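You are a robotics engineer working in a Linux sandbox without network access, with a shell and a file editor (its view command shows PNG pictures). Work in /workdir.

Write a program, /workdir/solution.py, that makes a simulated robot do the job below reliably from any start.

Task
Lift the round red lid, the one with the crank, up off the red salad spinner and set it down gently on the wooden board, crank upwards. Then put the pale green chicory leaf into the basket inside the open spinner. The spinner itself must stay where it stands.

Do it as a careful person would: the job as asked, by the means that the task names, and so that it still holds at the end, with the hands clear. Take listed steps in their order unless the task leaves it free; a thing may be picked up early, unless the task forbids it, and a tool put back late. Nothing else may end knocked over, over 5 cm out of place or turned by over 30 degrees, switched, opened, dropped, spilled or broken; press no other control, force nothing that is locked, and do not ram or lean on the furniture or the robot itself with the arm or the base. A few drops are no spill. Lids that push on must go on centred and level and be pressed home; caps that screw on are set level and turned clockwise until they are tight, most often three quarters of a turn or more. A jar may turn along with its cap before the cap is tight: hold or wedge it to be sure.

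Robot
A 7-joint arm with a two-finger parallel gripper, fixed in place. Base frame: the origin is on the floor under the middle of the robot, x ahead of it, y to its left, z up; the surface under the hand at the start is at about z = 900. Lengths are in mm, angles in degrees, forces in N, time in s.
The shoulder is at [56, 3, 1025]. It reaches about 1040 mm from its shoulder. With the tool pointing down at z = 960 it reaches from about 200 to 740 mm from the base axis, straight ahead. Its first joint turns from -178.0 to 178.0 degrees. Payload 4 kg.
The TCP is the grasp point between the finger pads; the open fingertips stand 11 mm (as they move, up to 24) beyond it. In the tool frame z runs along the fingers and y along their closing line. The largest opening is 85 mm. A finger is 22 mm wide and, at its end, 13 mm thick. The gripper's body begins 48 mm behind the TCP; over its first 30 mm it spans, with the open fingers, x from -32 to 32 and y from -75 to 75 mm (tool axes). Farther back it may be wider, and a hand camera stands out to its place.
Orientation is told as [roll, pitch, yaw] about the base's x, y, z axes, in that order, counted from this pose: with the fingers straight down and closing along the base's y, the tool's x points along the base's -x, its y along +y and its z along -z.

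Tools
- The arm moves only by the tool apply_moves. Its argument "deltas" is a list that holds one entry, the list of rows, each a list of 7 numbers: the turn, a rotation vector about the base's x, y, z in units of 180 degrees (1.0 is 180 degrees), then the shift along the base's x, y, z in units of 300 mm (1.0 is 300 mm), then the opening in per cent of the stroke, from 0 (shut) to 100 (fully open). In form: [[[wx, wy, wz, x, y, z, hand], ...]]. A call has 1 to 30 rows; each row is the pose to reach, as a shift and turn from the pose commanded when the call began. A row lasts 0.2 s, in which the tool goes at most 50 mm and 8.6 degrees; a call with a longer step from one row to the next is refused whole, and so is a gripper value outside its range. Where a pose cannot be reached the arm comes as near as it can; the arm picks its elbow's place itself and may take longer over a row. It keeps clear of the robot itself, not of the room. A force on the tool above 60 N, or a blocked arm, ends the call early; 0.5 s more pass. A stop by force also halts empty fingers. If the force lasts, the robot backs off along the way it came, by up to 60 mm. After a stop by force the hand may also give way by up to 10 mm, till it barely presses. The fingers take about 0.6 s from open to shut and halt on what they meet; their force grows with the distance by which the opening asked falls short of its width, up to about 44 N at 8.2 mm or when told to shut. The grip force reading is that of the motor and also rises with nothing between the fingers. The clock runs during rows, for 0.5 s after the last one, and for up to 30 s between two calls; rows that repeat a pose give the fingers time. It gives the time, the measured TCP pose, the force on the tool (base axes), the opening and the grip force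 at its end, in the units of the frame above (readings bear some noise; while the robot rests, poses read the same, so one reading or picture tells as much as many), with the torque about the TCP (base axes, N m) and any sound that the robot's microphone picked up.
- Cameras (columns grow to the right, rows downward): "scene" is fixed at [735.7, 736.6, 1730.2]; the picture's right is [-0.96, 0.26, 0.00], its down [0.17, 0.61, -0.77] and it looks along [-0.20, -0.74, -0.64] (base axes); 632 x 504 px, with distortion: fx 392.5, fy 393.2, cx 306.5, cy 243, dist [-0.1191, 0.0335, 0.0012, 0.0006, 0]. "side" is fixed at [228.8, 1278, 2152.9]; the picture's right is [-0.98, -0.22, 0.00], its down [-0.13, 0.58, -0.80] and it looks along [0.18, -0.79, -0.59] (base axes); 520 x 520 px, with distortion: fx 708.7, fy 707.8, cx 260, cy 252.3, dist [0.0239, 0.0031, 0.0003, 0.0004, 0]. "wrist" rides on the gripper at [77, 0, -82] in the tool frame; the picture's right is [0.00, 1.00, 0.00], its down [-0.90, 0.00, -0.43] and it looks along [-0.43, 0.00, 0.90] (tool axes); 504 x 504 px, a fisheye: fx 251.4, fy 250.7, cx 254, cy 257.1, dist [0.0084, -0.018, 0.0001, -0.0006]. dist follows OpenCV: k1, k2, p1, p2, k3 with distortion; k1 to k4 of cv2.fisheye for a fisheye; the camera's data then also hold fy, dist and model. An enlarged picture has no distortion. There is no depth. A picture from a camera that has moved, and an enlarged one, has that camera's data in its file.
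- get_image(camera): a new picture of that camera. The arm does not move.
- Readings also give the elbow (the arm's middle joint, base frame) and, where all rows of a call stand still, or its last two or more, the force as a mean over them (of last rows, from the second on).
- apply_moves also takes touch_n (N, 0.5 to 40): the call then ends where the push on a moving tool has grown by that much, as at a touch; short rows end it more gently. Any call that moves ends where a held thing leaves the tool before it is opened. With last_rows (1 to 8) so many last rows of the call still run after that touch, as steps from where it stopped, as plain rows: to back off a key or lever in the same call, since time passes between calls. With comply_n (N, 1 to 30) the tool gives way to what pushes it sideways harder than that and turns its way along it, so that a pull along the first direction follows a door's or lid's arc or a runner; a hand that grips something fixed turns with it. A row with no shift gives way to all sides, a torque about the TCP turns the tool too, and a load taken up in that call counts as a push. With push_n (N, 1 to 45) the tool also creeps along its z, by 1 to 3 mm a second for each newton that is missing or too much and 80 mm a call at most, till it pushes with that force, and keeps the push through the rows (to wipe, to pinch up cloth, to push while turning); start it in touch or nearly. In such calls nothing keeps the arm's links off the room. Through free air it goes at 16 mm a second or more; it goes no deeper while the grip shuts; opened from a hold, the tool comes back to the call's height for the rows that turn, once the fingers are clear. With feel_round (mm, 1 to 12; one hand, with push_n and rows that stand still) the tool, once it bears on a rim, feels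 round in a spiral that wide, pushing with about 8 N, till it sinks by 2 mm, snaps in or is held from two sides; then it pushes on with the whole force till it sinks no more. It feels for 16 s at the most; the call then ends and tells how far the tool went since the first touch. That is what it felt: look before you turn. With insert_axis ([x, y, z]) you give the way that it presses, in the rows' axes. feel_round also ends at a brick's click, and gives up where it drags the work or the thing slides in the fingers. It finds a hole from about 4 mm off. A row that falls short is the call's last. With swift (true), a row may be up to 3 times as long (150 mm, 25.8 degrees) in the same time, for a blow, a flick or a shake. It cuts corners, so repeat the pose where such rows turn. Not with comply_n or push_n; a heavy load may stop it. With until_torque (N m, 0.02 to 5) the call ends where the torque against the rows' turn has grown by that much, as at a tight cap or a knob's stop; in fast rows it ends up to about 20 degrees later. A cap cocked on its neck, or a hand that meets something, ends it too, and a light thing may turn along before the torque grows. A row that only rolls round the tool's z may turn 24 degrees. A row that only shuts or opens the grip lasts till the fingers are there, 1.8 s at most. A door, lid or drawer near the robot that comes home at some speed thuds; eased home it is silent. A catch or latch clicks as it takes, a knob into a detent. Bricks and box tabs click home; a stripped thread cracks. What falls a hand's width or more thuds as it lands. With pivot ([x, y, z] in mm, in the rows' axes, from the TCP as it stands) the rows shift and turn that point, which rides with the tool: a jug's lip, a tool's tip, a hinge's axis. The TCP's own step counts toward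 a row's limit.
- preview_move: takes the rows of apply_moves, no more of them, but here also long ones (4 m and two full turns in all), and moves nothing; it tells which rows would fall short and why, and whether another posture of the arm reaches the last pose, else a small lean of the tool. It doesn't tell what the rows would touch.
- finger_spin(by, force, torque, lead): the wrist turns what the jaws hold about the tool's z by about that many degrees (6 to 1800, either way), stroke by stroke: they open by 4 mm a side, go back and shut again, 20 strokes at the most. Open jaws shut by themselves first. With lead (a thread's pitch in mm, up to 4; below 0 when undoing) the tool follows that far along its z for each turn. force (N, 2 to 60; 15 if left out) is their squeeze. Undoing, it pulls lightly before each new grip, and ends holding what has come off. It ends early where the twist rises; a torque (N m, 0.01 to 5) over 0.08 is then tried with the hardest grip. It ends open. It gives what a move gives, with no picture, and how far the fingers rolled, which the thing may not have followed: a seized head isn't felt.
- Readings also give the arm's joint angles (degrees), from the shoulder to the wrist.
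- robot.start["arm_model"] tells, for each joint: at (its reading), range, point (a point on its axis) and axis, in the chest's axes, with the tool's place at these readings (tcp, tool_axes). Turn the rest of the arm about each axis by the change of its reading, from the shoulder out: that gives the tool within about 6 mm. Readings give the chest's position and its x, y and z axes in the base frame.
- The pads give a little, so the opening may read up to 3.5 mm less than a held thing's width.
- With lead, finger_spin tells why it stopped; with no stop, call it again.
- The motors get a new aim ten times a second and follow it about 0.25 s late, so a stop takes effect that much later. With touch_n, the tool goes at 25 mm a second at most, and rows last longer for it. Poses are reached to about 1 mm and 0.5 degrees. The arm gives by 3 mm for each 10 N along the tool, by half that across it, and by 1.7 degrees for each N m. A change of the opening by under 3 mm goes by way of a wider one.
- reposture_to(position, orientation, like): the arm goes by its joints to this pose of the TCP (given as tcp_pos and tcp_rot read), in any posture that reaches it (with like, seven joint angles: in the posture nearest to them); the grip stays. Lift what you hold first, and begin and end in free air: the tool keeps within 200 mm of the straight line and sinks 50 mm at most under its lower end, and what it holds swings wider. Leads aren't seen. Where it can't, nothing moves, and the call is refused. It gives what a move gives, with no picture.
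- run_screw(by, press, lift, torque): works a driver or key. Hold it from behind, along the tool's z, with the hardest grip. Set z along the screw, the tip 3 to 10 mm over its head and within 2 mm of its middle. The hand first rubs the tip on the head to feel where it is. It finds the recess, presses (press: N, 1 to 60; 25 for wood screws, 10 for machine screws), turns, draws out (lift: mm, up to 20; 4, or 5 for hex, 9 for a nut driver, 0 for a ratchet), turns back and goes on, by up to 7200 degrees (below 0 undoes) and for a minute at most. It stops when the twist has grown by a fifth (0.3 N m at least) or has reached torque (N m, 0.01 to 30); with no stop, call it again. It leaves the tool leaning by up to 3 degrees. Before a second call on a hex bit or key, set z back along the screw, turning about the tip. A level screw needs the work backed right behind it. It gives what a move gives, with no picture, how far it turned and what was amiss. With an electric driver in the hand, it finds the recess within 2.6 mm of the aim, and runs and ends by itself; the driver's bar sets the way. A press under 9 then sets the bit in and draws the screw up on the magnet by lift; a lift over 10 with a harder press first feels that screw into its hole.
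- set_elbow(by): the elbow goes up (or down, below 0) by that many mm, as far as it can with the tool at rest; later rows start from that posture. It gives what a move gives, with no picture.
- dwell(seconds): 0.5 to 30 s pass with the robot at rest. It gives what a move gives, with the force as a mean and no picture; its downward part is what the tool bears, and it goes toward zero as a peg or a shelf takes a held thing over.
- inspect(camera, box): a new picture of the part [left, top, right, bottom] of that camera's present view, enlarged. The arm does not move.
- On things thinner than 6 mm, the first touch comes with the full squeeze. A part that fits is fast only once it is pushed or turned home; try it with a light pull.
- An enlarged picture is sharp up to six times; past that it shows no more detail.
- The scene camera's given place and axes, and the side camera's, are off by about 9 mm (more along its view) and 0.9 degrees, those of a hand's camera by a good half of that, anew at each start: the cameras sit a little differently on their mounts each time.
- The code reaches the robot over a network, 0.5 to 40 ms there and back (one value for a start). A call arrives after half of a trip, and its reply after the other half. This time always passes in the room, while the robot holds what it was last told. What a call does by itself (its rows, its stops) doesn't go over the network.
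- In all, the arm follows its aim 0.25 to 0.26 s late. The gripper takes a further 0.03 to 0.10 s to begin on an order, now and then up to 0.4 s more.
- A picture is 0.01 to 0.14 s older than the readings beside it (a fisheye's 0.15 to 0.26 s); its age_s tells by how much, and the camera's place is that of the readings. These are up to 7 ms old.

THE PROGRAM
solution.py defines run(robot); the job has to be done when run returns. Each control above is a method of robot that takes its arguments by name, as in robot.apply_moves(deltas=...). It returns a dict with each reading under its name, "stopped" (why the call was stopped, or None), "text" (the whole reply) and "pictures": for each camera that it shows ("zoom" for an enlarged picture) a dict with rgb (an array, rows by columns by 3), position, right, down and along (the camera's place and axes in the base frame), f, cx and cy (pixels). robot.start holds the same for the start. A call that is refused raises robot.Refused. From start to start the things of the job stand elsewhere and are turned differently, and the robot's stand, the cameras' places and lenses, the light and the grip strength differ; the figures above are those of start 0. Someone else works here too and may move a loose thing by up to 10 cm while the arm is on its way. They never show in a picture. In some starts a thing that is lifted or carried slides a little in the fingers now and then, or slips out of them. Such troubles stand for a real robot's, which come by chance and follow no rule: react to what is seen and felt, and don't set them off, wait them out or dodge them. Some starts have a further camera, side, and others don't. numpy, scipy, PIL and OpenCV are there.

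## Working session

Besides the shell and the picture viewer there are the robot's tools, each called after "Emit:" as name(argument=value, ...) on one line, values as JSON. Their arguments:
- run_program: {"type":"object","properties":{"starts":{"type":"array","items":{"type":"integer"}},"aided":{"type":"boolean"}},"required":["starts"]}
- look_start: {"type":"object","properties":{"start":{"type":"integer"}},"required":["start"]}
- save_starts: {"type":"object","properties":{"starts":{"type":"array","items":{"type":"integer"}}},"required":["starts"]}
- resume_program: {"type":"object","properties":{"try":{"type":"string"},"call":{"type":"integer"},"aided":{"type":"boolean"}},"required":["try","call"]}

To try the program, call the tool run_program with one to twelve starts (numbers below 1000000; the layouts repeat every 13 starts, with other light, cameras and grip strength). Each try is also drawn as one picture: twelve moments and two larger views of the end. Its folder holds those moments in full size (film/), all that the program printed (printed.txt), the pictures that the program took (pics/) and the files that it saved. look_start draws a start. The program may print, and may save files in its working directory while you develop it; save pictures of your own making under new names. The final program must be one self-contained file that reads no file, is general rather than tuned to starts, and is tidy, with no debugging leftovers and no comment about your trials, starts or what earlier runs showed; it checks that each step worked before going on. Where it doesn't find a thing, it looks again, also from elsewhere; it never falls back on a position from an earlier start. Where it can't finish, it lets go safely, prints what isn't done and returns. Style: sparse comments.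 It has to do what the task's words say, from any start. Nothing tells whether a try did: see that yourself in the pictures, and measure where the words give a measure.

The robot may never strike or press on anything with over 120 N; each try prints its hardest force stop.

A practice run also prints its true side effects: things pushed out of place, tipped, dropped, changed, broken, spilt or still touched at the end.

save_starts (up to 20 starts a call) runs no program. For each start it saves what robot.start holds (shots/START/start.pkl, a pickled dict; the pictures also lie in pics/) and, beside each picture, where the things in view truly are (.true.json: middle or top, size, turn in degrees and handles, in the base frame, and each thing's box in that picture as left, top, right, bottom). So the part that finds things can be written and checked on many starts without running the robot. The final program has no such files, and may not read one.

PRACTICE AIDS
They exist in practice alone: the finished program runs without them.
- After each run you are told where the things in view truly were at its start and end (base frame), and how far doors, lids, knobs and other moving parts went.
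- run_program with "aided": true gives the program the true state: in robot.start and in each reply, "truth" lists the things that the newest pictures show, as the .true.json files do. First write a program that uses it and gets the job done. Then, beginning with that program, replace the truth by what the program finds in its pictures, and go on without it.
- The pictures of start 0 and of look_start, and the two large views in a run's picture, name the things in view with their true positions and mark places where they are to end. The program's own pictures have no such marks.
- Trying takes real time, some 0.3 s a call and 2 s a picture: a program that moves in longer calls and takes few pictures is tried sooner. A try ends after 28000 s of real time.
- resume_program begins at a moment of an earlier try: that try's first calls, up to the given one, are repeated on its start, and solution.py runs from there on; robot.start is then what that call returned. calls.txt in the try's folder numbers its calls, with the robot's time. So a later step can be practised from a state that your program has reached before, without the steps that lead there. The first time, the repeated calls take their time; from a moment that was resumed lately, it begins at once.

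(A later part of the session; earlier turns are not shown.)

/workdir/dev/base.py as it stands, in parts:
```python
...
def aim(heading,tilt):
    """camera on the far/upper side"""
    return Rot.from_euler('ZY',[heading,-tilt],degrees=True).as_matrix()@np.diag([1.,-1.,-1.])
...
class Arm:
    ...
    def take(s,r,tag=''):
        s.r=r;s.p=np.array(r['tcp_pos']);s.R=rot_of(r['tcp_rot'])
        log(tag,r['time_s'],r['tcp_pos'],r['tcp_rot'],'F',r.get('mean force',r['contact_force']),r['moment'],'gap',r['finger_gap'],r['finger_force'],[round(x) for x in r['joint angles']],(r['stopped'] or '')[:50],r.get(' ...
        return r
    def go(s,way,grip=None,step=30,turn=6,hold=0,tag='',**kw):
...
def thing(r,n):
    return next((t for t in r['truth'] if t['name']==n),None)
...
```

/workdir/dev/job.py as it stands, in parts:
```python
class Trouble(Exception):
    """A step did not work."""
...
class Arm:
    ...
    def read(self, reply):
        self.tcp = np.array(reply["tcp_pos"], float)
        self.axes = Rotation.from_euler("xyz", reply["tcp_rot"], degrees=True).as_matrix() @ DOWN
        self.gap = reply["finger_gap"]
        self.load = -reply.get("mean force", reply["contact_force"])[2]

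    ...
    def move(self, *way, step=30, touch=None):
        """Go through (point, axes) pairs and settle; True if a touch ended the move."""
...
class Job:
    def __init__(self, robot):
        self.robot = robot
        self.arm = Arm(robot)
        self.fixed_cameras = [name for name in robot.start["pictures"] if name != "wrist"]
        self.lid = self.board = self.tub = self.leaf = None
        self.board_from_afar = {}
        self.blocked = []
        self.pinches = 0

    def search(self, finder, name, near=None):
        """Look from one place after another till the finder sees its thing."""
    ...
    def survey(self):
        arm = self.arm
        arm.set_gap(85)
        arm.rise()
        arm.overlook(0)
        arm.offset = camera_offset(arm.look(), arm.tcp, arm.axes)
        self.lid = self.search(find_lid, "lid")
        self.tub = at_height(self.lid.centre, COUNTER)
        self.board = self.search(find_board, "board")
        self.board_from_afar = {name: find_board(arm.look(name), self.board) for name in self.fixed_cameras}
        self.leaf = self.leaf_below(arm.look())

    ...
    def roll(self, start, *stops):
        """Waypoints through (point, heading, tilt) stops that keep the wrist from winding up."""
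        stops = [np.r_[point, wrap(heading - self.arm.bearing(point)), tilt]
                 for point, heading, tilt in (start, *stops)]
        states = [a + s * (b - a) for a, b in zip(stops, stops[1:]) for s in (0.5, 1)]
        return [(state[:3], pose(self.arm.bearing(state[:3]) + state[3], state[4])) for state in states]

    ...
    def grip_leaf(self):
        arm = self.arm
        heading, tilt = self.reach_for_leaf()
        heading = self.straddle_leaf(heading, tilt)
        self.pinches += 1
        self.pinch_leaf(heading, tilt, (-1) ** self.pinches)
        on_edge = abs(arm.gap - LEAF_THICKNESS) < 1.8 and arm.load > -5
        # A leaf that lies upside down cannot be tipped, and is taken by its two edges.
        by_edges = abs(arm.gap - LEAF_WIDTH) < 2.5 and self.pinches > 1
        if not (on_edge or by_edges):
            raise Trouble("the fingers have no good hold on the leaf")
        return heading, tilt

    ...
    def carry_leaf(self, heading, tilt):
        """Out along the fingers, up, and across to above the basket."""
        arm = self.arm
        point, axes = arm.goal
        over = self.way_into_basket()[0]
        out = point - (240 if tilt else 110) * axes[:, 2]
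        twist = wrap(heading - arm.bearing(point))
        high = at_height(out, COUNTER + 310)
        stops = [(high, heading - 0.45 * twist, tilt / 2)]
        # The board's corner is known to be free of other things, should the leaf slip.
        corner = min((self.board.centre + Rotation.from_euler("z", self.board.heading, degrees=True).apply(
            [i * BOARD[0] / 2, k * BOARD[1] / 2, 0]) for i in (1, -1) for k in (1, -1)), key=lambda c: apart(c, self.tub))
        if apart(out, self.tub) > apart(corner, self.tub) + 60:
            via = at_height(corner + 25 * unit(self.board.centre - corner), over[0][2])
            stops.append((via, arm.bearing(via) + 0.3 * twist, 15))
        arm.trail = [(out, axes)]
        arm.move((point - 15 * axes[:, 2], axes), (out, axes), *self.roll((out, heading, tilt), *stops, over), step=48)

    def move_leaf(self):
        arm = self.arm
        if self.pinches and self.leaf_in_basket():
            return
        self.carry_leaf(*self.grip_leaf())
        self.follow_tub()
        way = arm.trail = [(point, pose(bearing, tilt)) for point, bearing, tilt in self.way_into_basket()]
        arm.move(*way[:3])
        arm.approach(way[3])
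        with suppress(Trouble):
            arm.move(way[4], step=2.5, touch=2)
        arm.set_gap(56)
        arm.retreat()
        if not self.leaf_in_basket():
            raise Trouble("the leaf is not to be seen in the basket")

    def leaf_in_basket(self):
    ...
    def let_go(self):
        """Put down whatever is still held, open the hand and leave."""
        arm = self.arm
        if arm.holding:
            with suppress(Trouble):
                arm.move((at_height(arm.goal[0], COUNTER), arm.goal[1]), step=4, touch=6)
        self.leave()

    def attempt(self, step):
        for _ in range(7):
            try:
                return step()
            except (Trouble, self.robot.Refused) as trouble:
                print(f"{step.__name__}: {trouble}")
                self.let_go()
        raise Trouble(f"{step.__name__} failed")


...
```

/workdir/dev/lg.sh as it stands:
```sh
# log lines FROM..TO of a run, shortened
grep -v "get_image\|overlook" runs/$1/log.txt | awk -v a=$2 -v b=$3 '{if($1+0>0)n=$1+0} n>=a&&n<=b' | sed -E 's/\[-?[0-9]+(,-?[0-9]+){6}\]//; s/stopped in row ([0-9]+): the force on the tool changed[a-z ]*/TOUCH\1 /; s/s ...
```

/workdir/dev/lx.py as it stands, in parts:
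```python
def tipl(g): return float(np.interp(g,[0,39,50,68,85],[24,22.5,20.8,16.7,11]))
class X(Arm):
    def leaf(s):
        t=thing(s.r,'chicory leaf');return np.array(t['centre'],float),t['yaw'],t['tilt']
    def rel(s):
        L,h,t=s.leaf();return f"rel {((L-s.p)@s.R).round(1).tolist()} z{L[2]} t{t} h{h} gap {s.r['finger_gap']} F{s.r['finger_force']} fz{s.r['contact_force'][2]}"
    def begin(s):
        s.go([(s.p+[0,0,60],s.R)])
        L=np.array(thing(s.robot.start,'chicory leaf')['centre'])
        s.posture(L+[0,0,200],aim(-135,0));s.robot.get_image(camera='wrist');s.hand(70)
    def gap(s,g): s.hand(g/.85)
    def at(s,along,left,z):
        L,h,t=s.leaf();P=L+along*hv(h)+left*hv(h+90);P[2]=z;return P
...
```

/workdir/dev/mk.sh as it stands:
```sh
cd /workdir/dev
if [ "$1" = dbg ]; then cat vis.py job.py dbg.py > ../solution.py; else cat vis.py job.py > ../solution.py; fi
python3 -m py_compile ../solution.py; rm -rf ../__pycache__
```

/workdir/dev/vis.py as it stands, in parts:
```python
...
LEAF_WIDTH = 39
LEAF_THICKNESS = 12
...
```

```bash
cd /workdir; sh dev/lg.sh 027_start3 45 175
```

```text
46 reach_for_leaf 82.3 [469.6,38.1,1201.1] Fz -0.34 gap 85.0 0.0 
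47 approach 87.8 [470.4,37.0,1092.8] Fz -0.07 gap 85.0 0.1 
 > find_leaf [465.9 27.8 912. ] h-135 s0.90 err [-0.1 -0.2 0. ]
49 approach 93.8 [470.4,32.8,1002.1] Fz 0.02 gap 85.0 0.0 
 > find_leaf [466.4 27.3 912. ] h-135 s0.86 err [0.4 -0.7 0. ]
51 set_gap<straddle_leaf 96.3 [470.4,32.8,1002.2] Fz -0.01 gap 56.1 0.0 
52 approach 99.8 [471.4,33.6,937.5] Fz -0.71 gap 56.1 0.1 rel [-5.4 -5.6 -30.5] t2
53 straddle_leaf 103.0 [471.0,32.5,919.9] Fz 0.1 gap 56.4 0.1 TOUCH13 [-5. -4.5 -12.9] t2
 > find_leaf [468.2 28.3 912.5] h-135 s0.73 err [2.2 0.3 0.5]
55 pinch_leaf 105.7 [464.1,42.0,922.4] Fz 0.01 gap 56.1 0.0 rel [-0.1 -12. -15.4] t5
56 pinch_leaf 107.5 [472.0,34.1,922.3] Fz -0.02 gap 56.1 0.0 rel [-8. -4.1 -15.3] t6
57 set_gap<pinch_leaf 108.8 [472.0,34.1,922.3] Fz 0.08 gap 45.2 0.0 rel [-8. -4.1 -15.3] t6
58 pinch_leaf 109.9 [472.6,33.8,923.2] Fz 0.13 gap 45.2 0.0 rel [-6.6 -6.8 -17.2] t24
59 pinch_leaf 111.0 [472.6,33.8,923.2] Fz 0.32 gap 45.2 0.0 rel [-6.6 -6.8 -17.2] t24
60 pinch_leaf 112.1 [471.7,34.4,922.4] Fz -0.17 gap 45.2 0.0 rel [-5.7 -7.4 -16.4] t24
61 set_gap<pinch_leaf 113.5 [471.8,34.5,922.7] Fz 0.47 gap 37.9 0.2 rel [-6.8 -6.5 -16.7] t24
62 set_gap<pinch_leaf 115.0 [472.0,34.1,924.8] Fz 3.34 gap 32.1 4.0 rel [-7. -6.1 -17.8] t29
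63 set_gap<pinch_leaf 116.1 [472.7,34.2,926.1] Fz 6.02 gap 29.9 5.5 rel [-6.7 -6.2 -19.1] t32
64 set_gap<pinch_leaf 117.9 [473.3,33.9,928.7] Fz 9.79 gap 26.5 10.0 rel [-6.3 -6.9 -19.7] t37
65 set_gap<pinch_leaf 119.3 [474.5,32.9,931.8] Fz 14.58 gap 20.8 7.6 rel [-6.5 -6.9 -20.8] t46
66 set_gap<pinch_leaf 120.4 [476.9,30.5,934.7] Fz 16.31 gap 14.9 21.5 rel [-6.9 -6.5 -19.7] t60
67 let_go 121.4 [476.5,30.9,935.8] Fz 5.0 gap 13.7 34.3 TOUCH2 [-6.5 -6.9 -19.8] t63
68 set_gap<leave<let_go 123.1 [476.7,30.7,936.2] Fz 0.15 gap 33.5 0.0 rel [-7.7 -5.7 -30.2] t29
69 retreat<leave 126.9 [471.6,34.8,1198.4] Fz 0.73 gap 33.5 0.1 
70 rise<leave 128.0 [471.6,34.8,1198.4] Fz 0.24 gap 33.5 0.1 
71 rise<leave 129.9 [470.1,31.8,1320.3] Fz 0.36 gap 33.5 0.1 
72 set_gap<leave<let_go 131.4 [470.3,32.6,1320.3] Fz 0.39 gap 85.2 0.0 
75 set_gap<leaf_in_basket 136.5 [447.7,-161.0,1320.0] Fz 0.02 gap 85.2 0.0 
76 leaf_in_basket 139.7 [740.2,-280.4,1239.2] Fz 0.14 gap 85.2 0.1 
 > leaf_down_in False
78 leaf_in_basket 141.2 [758.9,-234.6,1241.7] Fz 0.03 gap 85.2 0.0 
 > leaf_down_in False
80 leaf_in_basket 143.0 [719.7,-325.2,1239.9] Fz -0.03 gap 85.2 0.1 
 > leaf_down_in False
 > find_leaf [471.3 26.1 912. ] h-143 s0.57 err [2.3 1.1 1. ]
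85 reach_for_leaf 153.4 [478.0,30.2,1200.0] Fz -0.45 gap 85.2 0.2 
86 approach 158.8 [477.1,30.2,1093.1] Fz 0.01 gap 85.2 0.0 
 > find_leaf [472.6 24.6 912. ] h-142 s0.66 err [3.6 -0.4 1. ]
88 approach 164.5 [478.4,28.8,1002.0] Fz -0.17 gap 85.2 0.1 
 > find_leaf [473.9 24.5 912. ] h-143 s0.69 err [4.9 -0.5 1. ]
90 set_gap<straddle_leaf 166.9 [478.4,28.8,1002.1] Fz -0.02 gap 56.0 0.1 
91 approach 170.4 [479.5,29.0,937.0] Fz -0.15 gap 56.0 0.1 rel [-10.5 -4. -31. ] t29
92 straddle_leaf 173.8 [479.7,29.0,919.7] Fz 0.0 gap 56.0 0.4 TOUCH14 [-10.7 -4. -13.7] t29
 > find_leaf [476.1 28.6 912.3] h-141 s0.67 err [7.1 3.6 1.3]
94 pinch_leaf 176.7 [490.3,22.5,921.0] Fz -0.07 gap 56.0 0.0 rel [-18.3 -2.5 -15. ] t24
95 pinch_leaf 178.4 [482.6,32.8,921.6] Fz 0.02 gap 56.0 0.0 rel [-10.6 -12.8 -15.6] t24
96 set_gap<pinch_leaf 179.7 [482.7,32.8,921.5] Fz 1.99 gap 45.4 0.5 rel [-10.7 -12.8 -15.5] t24
97 pinch_leaf 180.8 [482.7,32.8,921.6] Fz 0.53 gap 45.4 0.2 rel [-10.7 -12.8 -15.6] t24
98 set_gap<pinch_leaf 182.1 [482.8,32.6,922.6] Fz 2.06 gap 38.2 0.1 rel [-11.8 -10.6 -16.6] t27
99 set_gap<pinch_leaf 184.0 [483.0,32.6,923.1] Fz 2.51 gap 34.5 2.4 rel [-13. -9.6 -17.1] t28
100 set_gap<pinch_leaf 185.8 [483.5,32.8,926.4] Fz 6.8 gap 29.2 2.5 rel [-12.5 -10.8 -18.4] t33
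101 set_gap<pinch_leaf 187.1 [483.9,32.6,928.0] Fz 10.02 gap 26.2 13.5 rel [-11.9 -10.6 -19. ] t36
102 set_gap<pinch_leaf 188.9 [485.2,31.9,931.7] Fz 16.17 gap 21.0 7.7 rel [-12.2 -10.9 -20.7] t45
103 set_gap<pinch_leaf 190.3 [487.5,29.5,933.3] Fz 17.25 gap 15.9 27.6 rel [-13.5 -9.5 -18.3] t59
104 let_go 191.3 [487.4,29.7,935.9] Fz 4.9 gap 14.0 20.3 TOUCH3 [-12.4 -10.7 -18.9] t66
105 set_gap<leave<let_go 193.5 [487.4,29.7,936.7] Fz 0.34 gap 34.3 0.1 rel [-13.4 -8.7 -30.7] t29
106 retreat<leave 197.2 [477.7,27.0,1196.0] Fz 0.37 gap 34.3 0.0 
107 rise<leave 198.3 [477.7,27.0,1196.0] Fz -0.17 gap 34.3 0.0 
108 rise<leave 200.2 [479.3,28.4,1317.3] Fz 0.35 gap 34.3 0.2 
109 set_gap<leave<let_go 201.8 [478.9,28.6,1317.7] Fz 0.11 gap 85.2 0.1 
112 set_gap<leaf_in_basket 206.4 [448.0,-161.2,1320.1] Fz -0.02 gap 85.2 0.1 
113 leaf_in_basket 209.6 [737.2,-279.7,1240.1] Fz 0.1 gap 85.2 0.0 
 > leaf_down_in False
115 leaf_in_basket 211.0 [756.3,-234.1,1240.5] Fz -0.02 gap 85.2 0.1 
 > leaf_down_in False
117 leaf_in_basket 212.8 [719.1,-326.4,1239.2] Fz -0.14 gap 85.2 0.1 
 > leaf_down_in False
 > find_leaf [476.3 21.2 912. ] h-150 s0.57 err [2.3 0.2 1. ]
122 reach_for_leaf 222.4 [482.9,23.9,1199.8] Fz -0.5 gap 85.2 0.1 
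123 approach 227.8 [482.4,24.3,1091.4] Fz -0.14 gap 85.2 0.1 
 > find_leaf [478.1 20. 912. ] h-149 s0.67 err [4.1 -1. 1. ]
125 approach 233.3 [483.3,23.2,1002.5] Fz 0.07 gap 85.2 0.1 
 > find_leaf [479. 20.5 912. ] h-149 s0.70 err [5. -0.5 1. ]
127 set_gap<straddle_leaf 235.5 [483.4,23.2,1002.7] Fz 0.06 gap 56.4 0.0 
128 approach 239.0 [485.3,23.5,937.0] Fz 0.03 gap 56.4 0.0 rel [-11.3 -2.5 -31. ] t29
129 straddle_leaf 242.4 [485.7,23.9,919.9] Fz 0.3 gap 56.4 0.3 TOUCH14 [-11.7 -2.9 -13.9] t29
 > find_leaf [482. 24.1 912.5] h-148 s0.69 err [8. 3.1 1.5]
131 pinch_leaf 245.2 [480.4,38.7,921.3] Fz 0.25 gap 56.4 0.1 rel [-7.4 -18.7 -15.3] t28
132 pinch_leaf 246.9 [486.3,27.9,921.7] Fz 0.07 gap 56.4 0.0 rel [-13.3 -7.9 -15.7] t28
133 set_gap<pinch_leaf 248.3 [486.3,27.9,921.8] Fz 0.06 gap 45.2 0.2 rel [-13.3 -7.9 -15.8] t28
134 pinch_leaf 249.4 [486.3,27.9,921.8] Fz 0.09 gap 45.2 0.1 rel [-13.3 -7.9 -15.8] t28
135 set_gap<pinch_leaf 250.7 [486.5,27.6,922.4] Fz 2.23 gap 38.3 0.4 rel [-13.5 -7.6 -16.4] t28
136 set_gap<pinch_leaf 252.5 [486.8,27.6,924.0] Fz 2.68 gap 32.4 3.9 rel [-12.8 -7.6 -18. ] t30
137 set_gap<pinch_leaf 253.7 [487.1,27.5,926.3] Fz 5.96 gap 29.4 5.8 rel [-12.1 -8.5 -18.3] t34
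138 set_gap<pinch_leaf 255.5 [488.0,27.4,928.4] Fz 9.59 gap 25.7 7.4 rel [-13. -8.4 -18.4] t40
139 set_gap<pinch_leaf 257.1 [489.3,26.0,928.9] Fz 11.72 gap 20.5 6.3 rel [-13.3 -8. -15.9] t55
140 set_gap<pinch_leaf 258.9 [488.9,25.1,928.5] Fz 9.41 gap 11.9 23.4 rel [-12.9 -9.1 -9.5] t90
141 let_go 260.0 [487.6,25.7,928.5] Fz 2.0 gap 11.9 22.0 TOUCH3 [-13.6 -8.7 -9.5] t91
142 set_gap<leave<let_go 261.7 [486.5,27.9,928.8] Fz 0.34 gap 31.4 0.1 rel [-17.5 -2.9 -15.8] t56
143 retreat<leave 265.4 [483.7,26.9,1200.1] Fz 0.39 gap 31.4 0.1 
144 rise<leave 266.6 [483.7,26.9,1200.1] Fz -0.12 gap 31.4 0.1 
145 rise<leave 268.5 [483.3,25.9,1321.0] Fz 0.15 gap 31.4 0.0 
146 set_gap<leave<let_go 270.0 [483.4,25.9,1320.9] Fz 0.04 gap 85.5 0.0 
149 set_gap<leaf_in_basket 274.4 [447.9,-160.7,1320.0] Fz 0.11 gap 85.5 0.1 
150 leaf_in_basket 277.5 [738.1,-282.0,1241.2] Fz 0.42 gap 85.5 0.1 
 > leaf_down_in False
152 leaf_in_basket 279.0 [757.7,-235.2,1241.5] Fz 0.4 gap 85.5 0.1 
 > leaf_down_in False
154 leaf_in_basket 280.8 [719.4,-328.0,1240.2] Fz -0.38 gap 85.5 0.0 
 > leaf_down_in False
 > find_leaf [473.4 24.6 912. ] h-149 s0.59 err [2.4 2.6 1. ]
159 reach_for_leaf 290.5 [479.9,27.7,1200.4] Fz -0.41 gap 85.5 0.0 
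160 approach 295.9 [481.0,27.7,1092.4] Fz -0.01 gap 85.5 0.2 
 > find_leaf [475.8 22.5 912. ] h-150 s0.70 err [4.8 0.5 1. ]
162 approach 301.7 [482.4,25.7,1002.7] Fz -0.13 gap 85.5 0.0 
 > find_leaf [475.4 21.2 912. ] h-150 s0.75 err [4.4 -0.8 1. ]
164 set_gap<straddle_leaf 304.3 [482.4,25.8,1002.9] Fz 0.07 gap 56.1 0.0 
165 approach 307.9 [481.0,23.7,937.0] Fz -0.2 gap 56.1 0.0 rel [-10. -1.7 -31. ] t27
166 straddle_leaf 311.2 [481.6,23.9,919.8] Fz 1.4 gap 56.1 0.1 TOUCH14 [-10.6 -1.9 -13.8] t27
 > find_leaf [476.7 24.4 912.4] h-148 s0.67 err [5.7 2.4 1.4]
168 pinch_leaf 314.1 [489.3,16.6,921.8] Fz -0.16 gap 56.1 0.0 rel [-17.3 3.4 -15.8] t25
169 pinch_leaf 315.8 [483.1,27.6,922.3] Fz 0.1 gap 56.1 0.1 rel [-11.1 -7.6 -16.3] t24
170 set_gap<pinch_leaf 317.1 [483.1,27.6,922.3] Fz 0.02 gap 45.5 0.0 rel [-11.1 -7.6 -16.3] t24
171 pinch_leaf 318.2 [483.1,27.6,922.3] Fz 0.03 gap 45.5 0.0 rel [-11.1 -7.6 -16.3] t24
172 set_gap<pinch_leaf 319.6 [483.2,27.6,922.5] Fz 0.38 gap 37.9 0.0 rel [-11.2 -7.6 -16.5] t26
173 set_gap<pinch_leaf 320.9 [483.2,27.4,923.9] Fz 2.18 gap 33.7 0.4 rel [-11.2 -6.4 -17.9] t27
174 set_gap<pinch_leaf 322.7 [483.8,27.3,926.0] Fz 8.95 gap 30.9 8.4 rel [-10.8 -7.3 -20. ] t27
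175 set_gap<pinch_leaf 324.5 [483.9,27.4,928.8] Fz 11.64 gap 26.8 10.5 rel [-10.9 -8.4 -21.8] t32
```

```bash
cd /workdir; cat dev/base.py dev/lx.py dev/e12.py; sh dev/lg.sh 027_start3 176 260 | cut -c1-130
```

```text
import numpy as np, cv2
from scipy.spatial.transform import Rotation as Rot
from scipy.optimize import least_squares
R0=np.diag([-1.,1.,-1.]); UP=np.array([0,0,1.])
def rot_of(rpy): return Rot.from_euler('xyz',rpy,degrees=True).as_matrix()@R0
def rpy_of(R): return Rot.from_matrix(R@R0).as_euler('xyz',degrees=True)
def aim(heading,tilt):
    """camera on the far/upper side"""
    return Rot.from_euler('ZY',[heading,-tilt],degrees=True).as_matrix()@np.diag([1.,-1.,-1.])
def hv(a): return np.array([np.cos(np.radians(a)),np.sin(np.radians(a)),0])
class Kin:
    def __init__(s,st):
        m=st['arm_model']; C=np.array(st['chest axes'],float).T; c=np.array(st['chest position'])
        s.q0=np.array(m['at']); s.lim=np.array(m['range'],float)
        s.pt=np.array(m['point'])@C.T+c; s.ax=np.array(m['axis'])@C.T
        s.ax/=np.linalg.norm(s.ax,axis=1)[:,None]
        s.p=np.array(st['tcp_pos']); s.R=rot_of(st['tcp_rot'])
    def fk(s,q):
        Rs=Rot.from_rotvec(s.ax*np.radians(np.asarray(q)-s.q0)[:,None]).as_matrix()
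        R=np.eye(3);t=np.zeros(3);P=[];A=[]
        for i in range(7):
            P.append(R@s.pt[i]+t);A.append(R@s.ax[i])
            t=t+R@(s.pt[i]-Rs[i]@s.pt[i]);R=R@Rs[i]
        return R@s.p+t,R@s.R,np.array(P),np.array(A)
    def ik(s,p,R,q,n=60):
        q=np.array(q,float)
        for _ in range(n):
            pp,RR,P,A=s.fk(q)
            e=np.r_[p-pp,300*Rot.from_matrix(R@RR.T).as_rotvec()]
            if np.linalg.norm(e)<.3:break
            J=np.vstack([np.cross(A,pp-P).T,300*A.T])
            d=np.degrees(J.T@np.linalg.solve(J@J.T+100*np.eye(6),e))
            d*=min(1,15/abs(d).max())
            q=np.clip(q+d,s.lim[:,0]+3,s.lim[:,1]-3)
        return q,np.linalg.norm(e)
def rays(pic,uv):
    uv=np.asarray(uv,float).reshape(-1,1,2)
    K=np.array([[pic['f'],0,pic['cx']],[0,pic.get('fy',pic['f']),pic['cy']],[0,0,1]])
    if pic.get('model')=='fisheye':
        xy=(uv[:,0]-[pic['cx'],pic['cy']])/[K[0,0],K[1,1]]
        td=np.hypot(*xy.T)+1e-12;t=td.copy();k=pic['dist']
        for _ in range(8): t=td/(1+k[0]*t**2+k[1]*t**4+k[2]*t**6+k[3]*t**8)
        d=np.c_[xy*(np.sin(t)/td)[:,None],np.cos(t)]
    else:
        xy=cv2.undistortPoints(uv,K,np.asarray(pic.get('dist',np.zeros(5)),float))[:,0]
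        d=np.c_[xy,np.ones(len(xy))]; d/=np.linalg.norm(d,axis=1)[:,None]
    return d@np.array([pic['right'],pic['down'],pic['along']])
def project(pic,P):
    c=(np.asarray(P,float).reshape(-1,3)-pic['position'])@np.array([pic['right'],pic['down'],pic['along']]).T
    if pic.get('model')=='fisheye':
        r=np.hypot(c[:,0],c[:,1])+1e-9;t=np.arctan2(r,c[:,2]);k=pic['dist']
        xy=c[:,:2]*(t*(1+k[0]*t**2+k[1]*t**4+k[2]*t**6+k[3]*t**8)/r)[:,None]
    else:
        x,y=(c[:,:2]/np.maximum(c[:,2:],1)).T;k1,k2,p1,p2,k3=pic.get('dist',np.zeros(5));r2=x*x+y*y
        g=1+k1*r2+k2*r2**2+k3*r2**3
        xy=np.c_[x*g+2*p1*x*y+p2*(r2+2*x*x),y*g+p1*(r2+2*y*y)+2*p2*x*y]
    return xy*[pic['f'],pic.get('fy',pic['f'])]+[pic['cx'],pic['cy']]
def on_plane(pic,uv,z):
    d=rays(pic,uv);o=np.asarray(pic['position'])
    return o+d*((z-o[2])/d[:,2])[:,None]
def load(path):
    import json
    from PIL import Image
    p={k:(np.array(v) if isinstance(v,list) else v) for k,v in json.load(open(path+'.json')).items()}
    p['rgb']=np.array(Image.open(path+'.png').convert('RGB'));return p
class Arm:
    def __init__(s,robot):
        s.robot=robot;s.kin=Kin(robot.start) if 'arm_model' in robot.start else None;s.grip=100;s.take(robot.start)
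    def take(s,r,tag=''):
        s.r=r;s.p=np.array(r['tcp_pos']);s.R=rot_of(r['tcp_rot'])
        log(tag,r['time_s'],r['tcp_pos'],r['tcp_rot'],'F',r.get('mean force',r['contact_force']),r['moment'],'gap',r['finger_gap'],r['finger_force'],[round(x) for x in r['joint angles']],(r['stopped'] or '')[:50],r.get('sound',''))
        return r
    def go(s,way,grip=None,step=30,turn=6,hold=0,tag='',**kw):
        if grip is not None:s.grip=grip
        rows=[];p,R=s.p,s.R
        for p1,R1 in way:
            p1=np.array(p1,float);w=Rot.from_matrix(R1@R.T).as_rotvec()
            n=int(max(1,np.ceil(np.linalg.norm(p1-p)/step),np.ceil(np.degrees(np.linalg.norm(w))/turn)))
            rows+=[(p+(p1-p)*i/n,Rot.from_rotvec(w*i/n).as_matrix()@R) for i in range(1,n+1)]
            p,R=p1,R1
        rows+=[rows[-1]]*hold
        p,R=s.p,s.R
        for i in range(0,len(rows),30):
            ch=rows[i:i+30]
            d=[[*map(float,Rot.from_matrix(b@R.T).as_rotvec()/np.pi),*map(float,(a-p)/300),s.grip] for a,b in ch]
            r=s.take(s.robot.apply_moves(deltas=[d],**kw),tag)
            if r['stopped']:break
            p,R=ch[-1]
        return r
    def hand(s,g,n=4):
        s.grip=g
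        return s.take(s.robot.apply_moves(deltas=[[[0,0,0,0,0,0,g]]*n]),'hand')
    def posture(s,p,R):
        b=np.degrees(np.arctan2(p[1],p[0]-60))
        q,e=s.kin.ik(np.array(p,float),R,[b,10,0,90,0,50,0])
        log('like',q.round(),e)
        return s.take(s.robot.reposture_to(position=[float(x) for x in p],orientation=[float(x) for x in rpy_of(R)],like=[float(x) for x in q]),'posture')
def thing(r,n):
    return next((t for t in r['truth'] if t['name']==n),None)
def log(*a):
    with open('log.txt','a') as f: print(*a,file=f)
def tipl(g): return float(np.interp(g,[0,39,50,68,85],[24,22.5,20.8,16.7,11]))
class X(Arm):
    def leaf(s):
        t=thing(s.r,'chicory leaf');return np.array(t['centre'],float),t['yaw'],t['tilt']
    def rel(s):
        L,h,t=s.leaf();return f"rel {((L-s.p)@s.R).round(1).tolist()} z{L[2]} t{t} h{h} gap {s.r['finger_gap']} F{s.r['finger_force']} fz{s.r['contact_force'][2]}"
    def begin(s):
        s.go([(s.p+[0,0,60],s.R)])
        L=np.array(thing(s.robot.start,'chicory leaf')['centre'])
        s.posture(L+[0,0,200],aim(-135,0));s.robot.get_image(camera='wrist');s.hand(70)
    def gap(s,g): s.hand(g/.85)
    def at(s,along,left,z):
        L,h,t=s.leaf();P=L+along*hv(h)+left*hv(h+90);P[2]=z;return P
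    def press(s,left,along=-7,g=0,n=1.0):
        """closed fingertips down at an offset; returns tip height"""
        h=s.leaf()[1];R=aim(h,0);P=s.at(along,left,955);s.gap(g)
        s.go([(P,R)],hold=2);s.go([(P-[0,0,35],R)],step=1.2,touch_n=n)
        o=f"press left {left} along {along}: tip {s.p[2]-tipl(g):.1f} {s.rel()}"
        s.go([(P,R)],step=4,hold=2);print(o,'->',s.leaf())
    def shake(s,n=6):
        p,R=s.p,s.R;o=''
        for i in range(n):
            r=s.go([(p+[0,0,60 if i%2==0 else 15],R)],step=20,hold=1)
            if i in(0,n-1) or r['stopped']:o+='\n     '+s.rel()
            if r['stopped']:return o+' LOST'
        s.go([(p,R)],step=2,touch_n=2);return o
def run(robot):
    a=X(robot);a.begin()
    for along,clear,rise in ((-7,0,0),(-7,1,0),(-15,0,3),(-7,2,2),(-25,.5,1)):
        t0=a.leaf()
        if t0[2]<10:
            h=a.leaf()[1];R=aim(h,0);P=a.at(-7,20,945);a.gap(0)
            a.go([(P,R)],hold=2);a.go([(P-[0,0,25],R)],step=1.5,touch_n=1);a.go([(P+[0,0,5],R)],step=8)
        h=a.leaf()[1];R=aim(h,0);P=a.at(along,0,950);a.gap(50)
        a.go([(P,R)],hold=2);a.go([(P-[0,0,20],R)],hold=2);a.go([(P-[0,0,35],R)],step=1.2,touch_n=1.5)
        z0=a.p[2]-tipl(50);P[2]=z0+tipl(38)+clear
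        a.go([(P,R)],hold=2)
        o=f'along {along} clear {clear} rise {rise} from t{a.leaf()[2]} z {a.p[2]}';z=0
        for g in (38,33,28,23,18,5):
            dz=tipl(g)-tipl(38)+rise*(38-g)/33-z;z+=dz
            a.grip=g/.85;a.take(robot.apply_moves(deltas=[[[0,0,0,0,0,dz/300,a.grip]]*4]))
            if g<38:o+='\n   '+a.rel()
        print(o+a.shake(4));a.gap(50);a.go([(P+[0,0,40],R)],hold=2)
176 set_gap<pinch_leaf 326.4 [484.7,27.4,931.5] Fz 15.17 gap 22.4 13.6 rel [-9.7 -9.4 -22.5] t37
177 set_gap<pinch_leaf 327.7 [485.9,26.8,935.8] Fz 21.96 gap 17.3 32.2 rel [-9.9 -8.8 -24.8] t45
178 let_go 328.7 [486.8,26.0,941.5] Fz 11.3 gap 11.3 24.2 TOUCH3 [-10.8 -9. -26.5] t59
179 set_gap<leave<let_go 330.9 [486.6,26.1,942.5] Fz 0.12 gap 31.6 0.0 rel [-11.6 -6.1 -36.5] t28
180 retreat<leave 334.4 [478.3,27.9,1194.5] Fz 0.71 gap 31.6 0.0 
181 rise<leave 335.6 [478.2,28.0,1194.6] Fz -0.17 gap 31.6 0.0 
182 rise<leave 337.5 [479.0,27.5,1314.4] Fz 0.16 gap 31.6 0.1 
183 set_gap<leave<let_go 339.0 [479.0,27.5,1314.4] Fz 0.05 gap 85.5 0.1 
186 set_gap<leaf_in_basket 343.4 [447.3,-160.7,1320.0] Fz 0.3 gap 85.5 0.1 
187 leaf_in_basket 346.5 [736.8,-281.0,1239.3] Fz 0.29 gap 85.5 0.1 
 > leaf_down_in False
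189 leaf_in_basket 347.9 [757.3,-234.2,1240.1] Fz 0.13 gap 85.5 0.0 
 > leaf_down_in False
191 leaf_in_basket 349.7 [718.8,-326.2,1239.9] Fz 0.17 gap 85.5 0.1 
 > leaf_down_in False
 > find_leaf [477.7 21.4 912. ] h-156 s0.57 err [2.7 1.4 1. ]
196 reach_for_leaf 360.4 [484.0,24.8,1200.0] Fz 0.05 gap 85.5 0.2 
197 approach 365.8 [484.8,24.5,1092.8] Fz 0.18 gap 85.5 0.0 
 > find_leaf [478.8 18.4 912. ] h-157 s0.69 err [3.8 -1.6 1. ]
199 approach 371.6 [486.1,22.0,1001.7] Fz -0.06 gap 85.5 0.0 
 > find_leaf [479.4 19.5 912. ] h-156 s0.73 err [4.4 -0.5 1. ]
201 set_gap<straddle_leaf 374.1 [486.2,22.0,1001.9] Fz 0.17 gap 56.1 0.1 
202 approach 377.7 [486.1,21.8,936.8] Fz -0.4 gap 56.1 0.1 rel [-11.1 -1.8 -30.8] t28
203 straddle_leaf 380.9 [486.2,22.4,919.7] Fz 0.4 gap 56.1 0.1 TOUCH14 [-11.2 -2.4 -13.7] t28
 > find_leaf [482.1 21.7 912.3] h-156 s0.68 err [7.1 1.7 1.3]
205 pinch_leaf 383.7 [483.4,36.3,922.0] Fz 0.0 gap 56.1 0.1 rel [-8.4 -16.3 -16. ] t28
206 pinch_leaf 385.3 [488.4,25.3,922.0] Fz -0.03 gap 56.1 0.1 rel [-13.4 -5.3 -16. ] t28
207 set_gap<pinch_leaf 386.6 [488.4,25.3,922.0] Fz -0.11 gap 45.2 0.1 rel [-13.4 -5.3 -16. ] t28
208 pinch_leaf 387.7 [488.5,25.2,923.2] Fz -0.05 gap 45.2 0.1 rel [-13.5 -5.2 -17.2] t28
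209 pinch_leaf 388.8 [488.5,25.2,923.2] Fz 0.03 gap 45.2 0.1 rel [-13.5 -5.2 -17.2] t28
210 pinch_leaf 389.9 [487.6,25.6,922.0] Fz -0.13 gap 45.2 0.1 rel [-12.6 -5.6 -16. ] t28
211 set_gap<pinch_leaf 391.3 [487.5,26.0,922.8] Fz 1.23 gap 38.5 0.7 rel [-12.5 -6. -16.8] t28
212 set_gap<pinch_leaf 392.6 [487.6,25.0,923.3] Fz 2.62 gap 34.0 1.5 rel [-12.6 -5. -17.3] t29
213 set_gap<pinch_leaf 393.9 [488.4,24.5,926.1] Fz 7.51 gap 28.8 6.2 rel [-12.4 -6.5 -18.1] t35
214 set_gap<pinch_leaf 395.2 [488.9,24.2,927.9] Fz 9.62 gap 25.6 8.9 rel [-12.9 -6.2 -17.9] t40
215 set_gap<pinch_leaf 397.1 [489.1,23.0,926.1] Fz 8.21 gap 19.1 3.3 rel [-13.1 -4. -11.1] t60
216 set_gap<pinch_leaf 398.4 [487.5,25.0,924.3] Fz 3.11 gap 12.2 20.5 rel [-11.5 -6. -3.3] t94
217 carry_leaf 402.7 [735.2,-281.9,1239.8] Fz 0.15 gap 11.7 20.0 rel [-9.2 3.9 -9.8] t89
 > find_open_tub [774.9 -295.4 900. ] h0 s0.86 err [-1.1 2.6 0. ]
219 move_leaf 405.8 [771.0,-294.2,1040.3] Fz -0.24 gap 11.7 20.2 rel [-11. 4.2 -7.3] t90
220 approach 409.5 [770.2,-295.9,969.9] Fz 0.21 gap 11.7 19.7 rel [-11.2 3.9 -5.9] t90
221 move_leaf 412.0 [770.2,-294.8,951.4] Fz 0.6 gap 11.7 20.0 TOUCH10 [-12.2 4.8 -5.4] t90
222 set_gap 413.7 [770.0,-295.0,951.5] Fz 0.0 gap 56.2 0.1 rel [-8. 13. -20.5] t24
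223 retreat 417.9 [738.5,-280.7,1240.6] Fz 0.4 gap 56.2 0.0 
224 set_gap<leaf_in_basket 419.2 [738.5,-280.7,1240.6] Fz -0.19 gap 84.6 0.0 
225 leaf_in_basket 420.3 [738.5,-280.7,1240.6] Fz -0.03 gap 84.6 0.1 
 > leaf_down_in True
```

```bash
cd /workdir; cat > dev/e13.py <<'E'
def run(robot):
    a=X(robot);a.begin()
    def row(g,d=(0,0,0),n=3):
        a.grip=g/.85;a.take(robot.apply_moves(deltas=[[[0,0,0,*[x/300 for x in d],a.grip]]*n]))
    V=['once','pre3','pre6','stiff','pre3once','pre6once','latA','latB','ratchet']
    for v in V*2:
        t0=a.leaf()
        if t0[2]<10:
            h=a.leaf()[1];R=aim(h,0);P=a.at(-7,20,945);a.gap(0)
            a.go([(P,R)],hold=2);a.go([(P-[0,0,25],R)],step=1.5,touch_n=1);a.go([(P+[0,0,5],R)],step=8)
        h=a.leaf()[1];R=aim(h,0);P=a.at(-7,0,950);a.gap(50)
        a.go([(P,R)],hold=2);a.go([(P-[0,0,20],R)],hold=2);a.go([(P-[0,0,35],R)],step=1.2,touch_n=1.5)
        z0=a.p[2]-tipl(50);P[2]=z0+tipl(38)-.3
        a.go([(P,R)],hold=2)
        o=f'{v} from t{a.leaf()[2]} z {a.p[2]} roll {thing(a.r,"chicory leaf")}'[:60]
        pre=3 if 'pre3' in v else 6 if 'pre6' in v else 0
        if pre: row(41,(0,0,-pre))
        if 'once' in v: row(5,(0,0,0),6)
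        else:
            last=38
            for g in (38,33,28,23,18,5):
                d=np.array([0,0,tipl(g)-tipl(last)])
                if v=='stiff': d[2]=-.7*(a.p[2]-P[2]-1.5) if a.p[2]>P[2]+1.5 else 0
                if v[:3]=='lat': d+=R[:,1]*(last-max(g,12))/2*(1 if v=='latA' else -1)
                if v=='ratchet' and g<30: row(a.r['finger_gap']+3.2)
                row(g,d);last=g
                if g<30 and g>5:o+='\n   '+a.rel()
        o+='\n  = '+a.rel()
        row(5,(0,0,10));row(5,(0,0,10));o+='\n  ^ '+a.rel()
        print(o);a.go([(a.p-[0,0,25],R)],step=2,touch_n=2);a.gap(50);a.go([(P+[0,0,40],R)],hold=2)
E
cat dev/base.py dev/lx.py dev/e13.py > solution.py
```

```text
(no output)
```

Emit:
run_program(starts=[3], aided=true)

```text
start 3: the program ran to its end; ended at 397 s after 282 calls; force stops 0; side effects: none; picture: runs/028_start3/film.png
truly, at the start (base frame, mm): spinner lid middle [776.0, -299.0, 1183.0], turned -141.0 degrees; board top [668.0, 166.0, 922.0], turned -135.0 degrees; chicory leaf middle [466.0, 28.0, 907.0], turned -135.0 degrees; flat slicer frame middle [378.0, -204.0, 917.0], turned -94.0 degrees; spiral slicer frame middle [534.0, -200.0, 980.0], turned -90.0 degrees; slicer crank middle [529.0, -269.0, 1004.0], turned to 0.0 degrees (shut 0.0, open 360.0); slicer carriage middle [529.0, -271.0, 951.0], slid to 0.0 (shut 0.0, open 95.0); left stacking bar middle [249.0, -354.0, 988.0], turned to -0.0 degrees (shut 0.0, open 175.0); black tamper middle [198.0, -346.0, 1055.0], turned -135.0 degrees; narrow plating ring middle [167.0, -290.0, 929.0], turned -135.0 degrees; shallow pull-out bin middle [480.0, -76.0, 748.0], slid to 0.0 (shut 0.0, open 220.0); wooden board middle [668.0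, 166.0, 911.0], turned -135.0 degrees; steel pudding mould middle [116.0, -331.0, 935.0], turned -135.0 degrees; piping nozzle middle [116.0, -331.0, 929.0], turned -135.0 degrees; red nozzle case middle [184.0, -393.0, 943.0], turned -135.0 degrees; deep pull-out bin middle [569.0, 12.0, 736.0], slid to 0.0 (shut 0.0, open 220.0)
truly, at the end (base frame, mm): spinner lid middle [776.0, -299.0, 1183.0], turned -141.0 degrees; board top [677.0, 176.0, 922.0], turned -137.0 degrees; chicory leaf middle [450.0, 65.0, 906.0], turned 158.0 degrees; wooden board middle [677.0, 176.0, 911.0], turned -137.0 degrees; deep pull-out bin middle [569.0, 12.0, 736.0], slid to 0.0 (shut 0.0, open 220.0); shallow pull-out bin middle [480.0, -76.0, 748.0], slid to 0.0 (shut 0.0, open 220.0); spiral slicer frame middle [534.0, -200.0, 980.0], turned -90.0 degrees; flat slicer frame middle [378.0, -204.0, 917.0], turned -94.0 degrees; slicer carriage middle [529.0, -271.0, 951.0], slid to 0.0 (shut 0.0, open 95.0); slicer crank middle [529.0, -269.0, 1004.0], turned to 0.0 degrees (shut 0.0, open 360.0); handled box grater middle [855.0, -117.0, 1003.0], turned 153.0 degrees
truly, parts that move: slicer crank turns from 0 (shut) to 360 (open) degrees: 0 at the start, 0 to 0 on the way, 0 at the end; slicer carriage slides from 0 (shut) to 95 (open) mm: 0 at the start, 0 to 0 on the way, 0 at the end; left stacking bar turns from 0 (shut) to 175 (open) degrees: -0 at the start, -0 to -0 on the way, -0 at the end; shallow pull-out bin slides from 0 (shut) to 220 (open) mm: 0 at the start, 0 to 0 on the way, 0 at the end; deep pull-out bin slides from 0 (shut) to 220 (open) mm: 0 at the start, 0 to 0 on the way, 0 at the end
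F13.8 fz9.5
   rel [7.3, -0.2, 21.3] z910.0 t41 h177.0 gap 22.0 F13.2 fz17.8
  = rel [7.2, -0.5, 22.8] z912.0 t48 h177.0 gap 17.8 F30.3 fz21.4
  ^ rel [6.6, -0.4, 23.2] z922.0 t64 h178.0 gap 12.0 F21.3 fz0.3
pre6 from t24 z 922.1 roll {'name': 'chicory leaf', 'centre'
   rel [7.2, 1.3, 17.5] z906.0 t28 h174.0 gap 33.4 F17.5 fz16.2
   rel [8.0, 0.3, 18.4] z907.0 t31 h173.0 gap 30.1 F21.6 fz19.7
   rel [7.6, -0.2, 19.3] z907.0 t33 h173.0 gap 29.0 F29.5 fz21.1
  = rel [7.8, -0.0, 19.3] z907.0 t33 h173.0 gap 29.0 F29.2 fz21.1
  ^ rel [6.6, -1.3, 26.4] z915.0 t60 h174.0 gap 11.4 F20.7 fz11.5
stiff from t24 z 922.1 roll {'name': 'chicory leaf', 'centre
   rel [5.7, 0.1, 18.1] z908.0 t32 h172.0 gap 29.7 F5.6 fz7.7
   rel [6.4, 0.0, 19.3] z908.0 t34 h172.0 gap 27.4 F13.4 fz16.0
   rel [5.9, 0.4, 20.1] z908.0 t36 h171.0 gap 26.4 F29.7 fz23.3
  = rel [6.7, -0.5, 19.7] z908.0 t35 h171.0 gap 26.4 F29.4 fz31.5
  ^ rel [5.7, 0.7, 23.2] z916.0 t62 h172.0 gap 12.0 F34.5 fz10.2
pre3once from t24 z 922.5 roll {'name': 'chicory leaf', 'cen
  = rel [8.2, -0.7, 20.2] z908.0 t35 h168.0 gap 26.5 F28.8 fz19.2
  ^ rel [8.2, 0.5, 22.7] z917.0 t63 h168.0 gap 12.3 F34.6 fz1.2
pre6once from t24 z 922.1 roll {'name': 'chicory leaf', 'cen
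  = rel [8.1, -0.3, 18.9] z908.0 t34 h164.0 gap 27.7 F31.7 fz23.2
  ^ rel [7.6, 0.8, 19.7] z917.0 t67 h165.0 gap 13.9 F22.3 fz-0.7
latA from t24 z 942.6 roll {'name': 'chicory leaf', 'centre'
   rel [7.1, -4.9, 36.8] z906.0 t24 h160.0 gap 27.9 F0.0 fz0.6
   rel [7.9, -6.9, 36.6] z906.0 t24 h160.0 gap 22.9 F0.0 fz-0.7
   rel [8.1, -9.3, 36.8] z906.0 t24 h160.0 gap 18.0 F0.0 fz-0.9
  = rel [8.0, -13.0, 36.7] z906.0 t24 h160.0 gap 4.0 F0.1 fz0.2
  ^ rel [8.5, -12.5, 56.9] z906.0 t24 h160.0 gap 4.0 F0.1 fz-0.2
latB from t24 z 921.9 roll {'name': 'chicory leaf', 'centre'
   rel [7.3, 0.8, 17.9] z908.0 t31 h156.0 gap 30.3 F8.3 fz7.9
   rel [6.9, 0.2, 19.1] z909.0 t36 h156.0 gap 27.1 F14.0 fz11.4
   rel [7.2, 2.3, 10.5] z916.0 t62 h157.0 gap 17.9 F4.4 fz7.5
  = rel [7.5, 0.1, 6.0] z919.0 t91 h159.0 gap 11.6 F21.4 fz6.3
  ^ rel [7.7, -0.7, 5.7] z938.0 t91 h159.0 gap 11.6 F20.4 fz-0.1
ratchet from t24 z 921.9 roll {'name': 'chicory leaf', 'cent
   rel [6.4, 0.6, 18.6] z907.0 t30 h160.0 gap 30.7 F7.8 fz5.4
   rel [6.6, -0.5, 21.4] z907.0 t29 h158.0 gap 27.9 F13.1 fz11.4
   rel [6.2, -2.9, 24.7] z906.0 t26 h157.0 gap 23.7 F20.4 fz19.4
  = rel [4.8, -4.1, 26.3] z906.0 t28 h157.0 gap 19.9 F35.1 fz22.1
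  ^ rel [4.5, -4.0, 31.0] z914.0 t51 h159.0 gap 9.5 F14.9 fz4.6
```

```bash
cd /workdir; head -42 runs/028_start3/printed.txt
```

```text
once from t26 z 922.3 roll {'name': 'chicory leaf', 'centre'
  = rel [7.2, 0.5, 20.6] z915.0 t60 h-136.0 gap 14.1 F27.7 fz23.6
  ^ rel [7.6, 0.1, 20.9] z922.0 t64 h-135.0 gap 13.8 F26.1 fz0.8
pre3 from t28 z 921.9 roll {'name': 'chicory leaf', 'centre'
   rel [7.7, -0.0, 18.6] z906.0 t30 h-137.0 gap 31.5 F10.8 fz9.7
   rel [8.2, -1.1, 19.4] z908.0 t34 h-138.0 gap 27.4 F13.0 fz15.6
   rel [8.4, -0.7, 20.1] z909.0 t37 h-138.0 gap 25.4 F26.0 fz18.2
  = rel [8.3, 1.2, 19.1] z915.0 t60 h-139.0 gap 14.9 F24.9 fz24.9
  ^ rel [8.6, 0.4, 19.8] z920.0 t67 h-138.0 gap 13.6 F21.3 fz-0.7
pre6 from t27 z 922.0 roll {'name': 'chicory leaf', 'centre'
   rel [7.3, 1.3, 17.8] z906.0 t28 h-140.0 gap 32.3 F15.8 fz12.9
   rel [7.4, 0.1, 18.9] z907.0 t31 h-140.0 gap 29.5 F21.9 fz16.6
   rel [7.6, -1.0, 19.4] z908.0 t34 h-140.0 gap 27.1 F27.9 fz19.8
  = rel [7.6, -0.7, 19.5] z908.0 t34 h-140.0 gap 27.1 F27.9 fz18.1
  ^ rel [8.1, -0.8, 25.6] z916.0 t60 h-140.0 gap 11.6 F19.4 fz7.3
stiff from t24 z 922.4 roll {'name': 'chicory leaf', 'centre
   rel [7.6, -0.1, 18.3] z908.0 t32 h-144.0 gap 30.2 F2.7 fz7.8
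   rel [7.5, -0.4, 19.9] z908.0 t35 h-144.0 gap 27.0 F11.0 fz14.6
   rel [7.5, -0.4, 20.6] z909.0 t38 h-145.0 gap 23.8 F20.5 fz23.4
  = rel [8.4, -0.6, 20.4] z909.0 t38 h-145.0 gap 23.8 F33.4 fz32.7
  ^ rel [7.9, 0.4, 21.2] z916.0 t61 h-145.0 gap 13.7 F22.1 fz8.1
pre3once from t27 z 922.2 roll {'name': 'chicory leaf', 'cen
  = rel [9.0, -0.4, 20.9] z911.0 t43 h-149.0 gap 21.2 F31.0 fz25.0
  ^ rel [8.6, 0.4, 22.8] z917.0 t63 h-148.0 gap 12.5 F34.7 fz2.0
pre6once from t24 z 922.2 roll {'name': 'chicory leaf', 'cen
  = rel [6.5, -0.3, 19.0] z908.0 t34 h-155.0 gap 27.6 F32.3 fz22.6
  ^ rel [6.9, 1.5, 20.0] z917.0 t63 h-154.0 gap 13.7 F21.2 fz3.0
latA from t25 z 922.4 roll {'name': 'chicory leaf', 'centre'
   rel [7.9, 0.4, 18.8] z907.0 t30 h-159.0 gap 30.3 F7.3 fz6.0
   rel [7.5, 0.4, 20.0] z908.0 t33 h-159.0 gap 27.5 F15.1 fz9.9
   rel [7.8, -0.3, 21.3] z909.0 t38 h-159.0 gap 23.2 F20.8 fz15.7
  = rel [8.0, -0.8, 22.5] z911.0 t44 h-160.0 gap 19.4 F32.8 fz19.9
  ^ rel [8.2, -0.3, 24.3] z919.0 t64 h-158.0 gap 11.7 F22.8 fz-0.9
latB from t24 z 922.9 roll {'name': 'chicory leaf', 'centre'
   rel [7.3, -0.0, 18.7] z907.0 t31 h-169.0 gap 30.0 F7.9 fz7.5
   rel [7.0, 0.4, 19.6] z909.0 t35 h-169.0 gap 26.7 F9.9 fz13.4
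   rel [7.0, -1.0, 21.3] z910.0 t41 h-170.0 gap 22.3 F13.9 fz15.9
  = rel [7.5, 1.1, 18.3] z916.0 t61 h-170.0 gap 14.9 F34.5 fz22.2
  ^ rel [7.0, 0.1, 19.0] z924.0 t72 h-168.0 gap 13.3 F35.1 fz0.7
ratchet from t24 z 922.3 roll {'name': 'chicory leaf', 'cent
   rel [8.0, 0.8, 18.7] z907.0 t30 h-173.0 gap 29.6 F5.9 fz6.5
   rel [7.8, -0.2, 22.7] z906.0 t28 h-175.0 gap 27.1 F13.7 fz11.7
```

```bash
cd /workdir; cp dev/job.py dev/job_v2.py; python3 - <<'E'
p='dev/job.py';s=open(p).read()
def rep(a,b):
    global s
    assert s.count(a)==1,(s.count(a),a)
    s=s.replace(a,b)
rep('''        self.pinches = 0
''','''        self.pinches = 0
        self.leaf_lifted = False
''')
rep('''        on_edge = abs(arm.gap - LEAF_THICKNESS) < 1.8 and arm.load > -5
        # A leaf that lies upside down cannot be tipped, and is taken by its two edges.
        by_edges = abs(arm.gap - LEAF_WIDTH) < 2.5 and self.pinches > 1
        if not (on_edge or by_edges):
            raise Trouble("the fingers have no good hold on the leaf")
''','''        arm.move((arm.tcp - 12 * arm.axes[:, 2], arm.goal[1]), step=4)
        # A leaf that will not roll on edge, as when it lies upside down, is taken with any hold.
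        on_edge = -1.2 < arm.gap - LEAF_THICKNESS < 3.5
        if not (on_edge or self.pinches > 2 and arm.holding and arm.gap < LEAF_WIDTH + 3):
            raise Trouble("the fingers have no good hold on the leaf")
''')
rep('''        arm.trail = [(out, axes)]
        arm.move((point - 15 * axes[:, 2], axes), (out, axes), *self.roll((out, heading, tilt), *stops, over), step=48)
''','''        arm.trail = [(out, axes)]
        self.leaf_lifted = True
        arm.move((out, axes), *self.roll((out, heading, tilt), *stops, over), step=48)
''')
rep("if self.pinches and self.leaf_in_basket():","if self.leaf_lifted and self.leaf_in_basket():")
rep('''        arm = self.arm
        if arm.holding:
            with suppress(Trouble):
''','''        arm = self.arm
        arm.read(self.robot.dwell(seconds=0.5))
        if arm.holding:
            with suppress(Trouble):
''')
rep('''        for _ in range(7):
            try:
                return step()
            except (Trouble, self.robot.Refused) as trouble:
                print(f"{step.__name__}: {trouble}")
                self.let_go()
        raise Trouble(f"{step.__name__} failed")
''','''        for again in range(9):
            try:
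                if again:
                    self.let_go()
                return step()
            except (Trouble, self.robot.Refused) as trouble:
                print(f"{step.__name__}: {trouble}")
        self.let_go()
        raise Trouble(f"{step.__name__} failed")
''')
open(p,'w').write(s)
E
sh dev/mk.sh dbg
```

```text
(no output)
```

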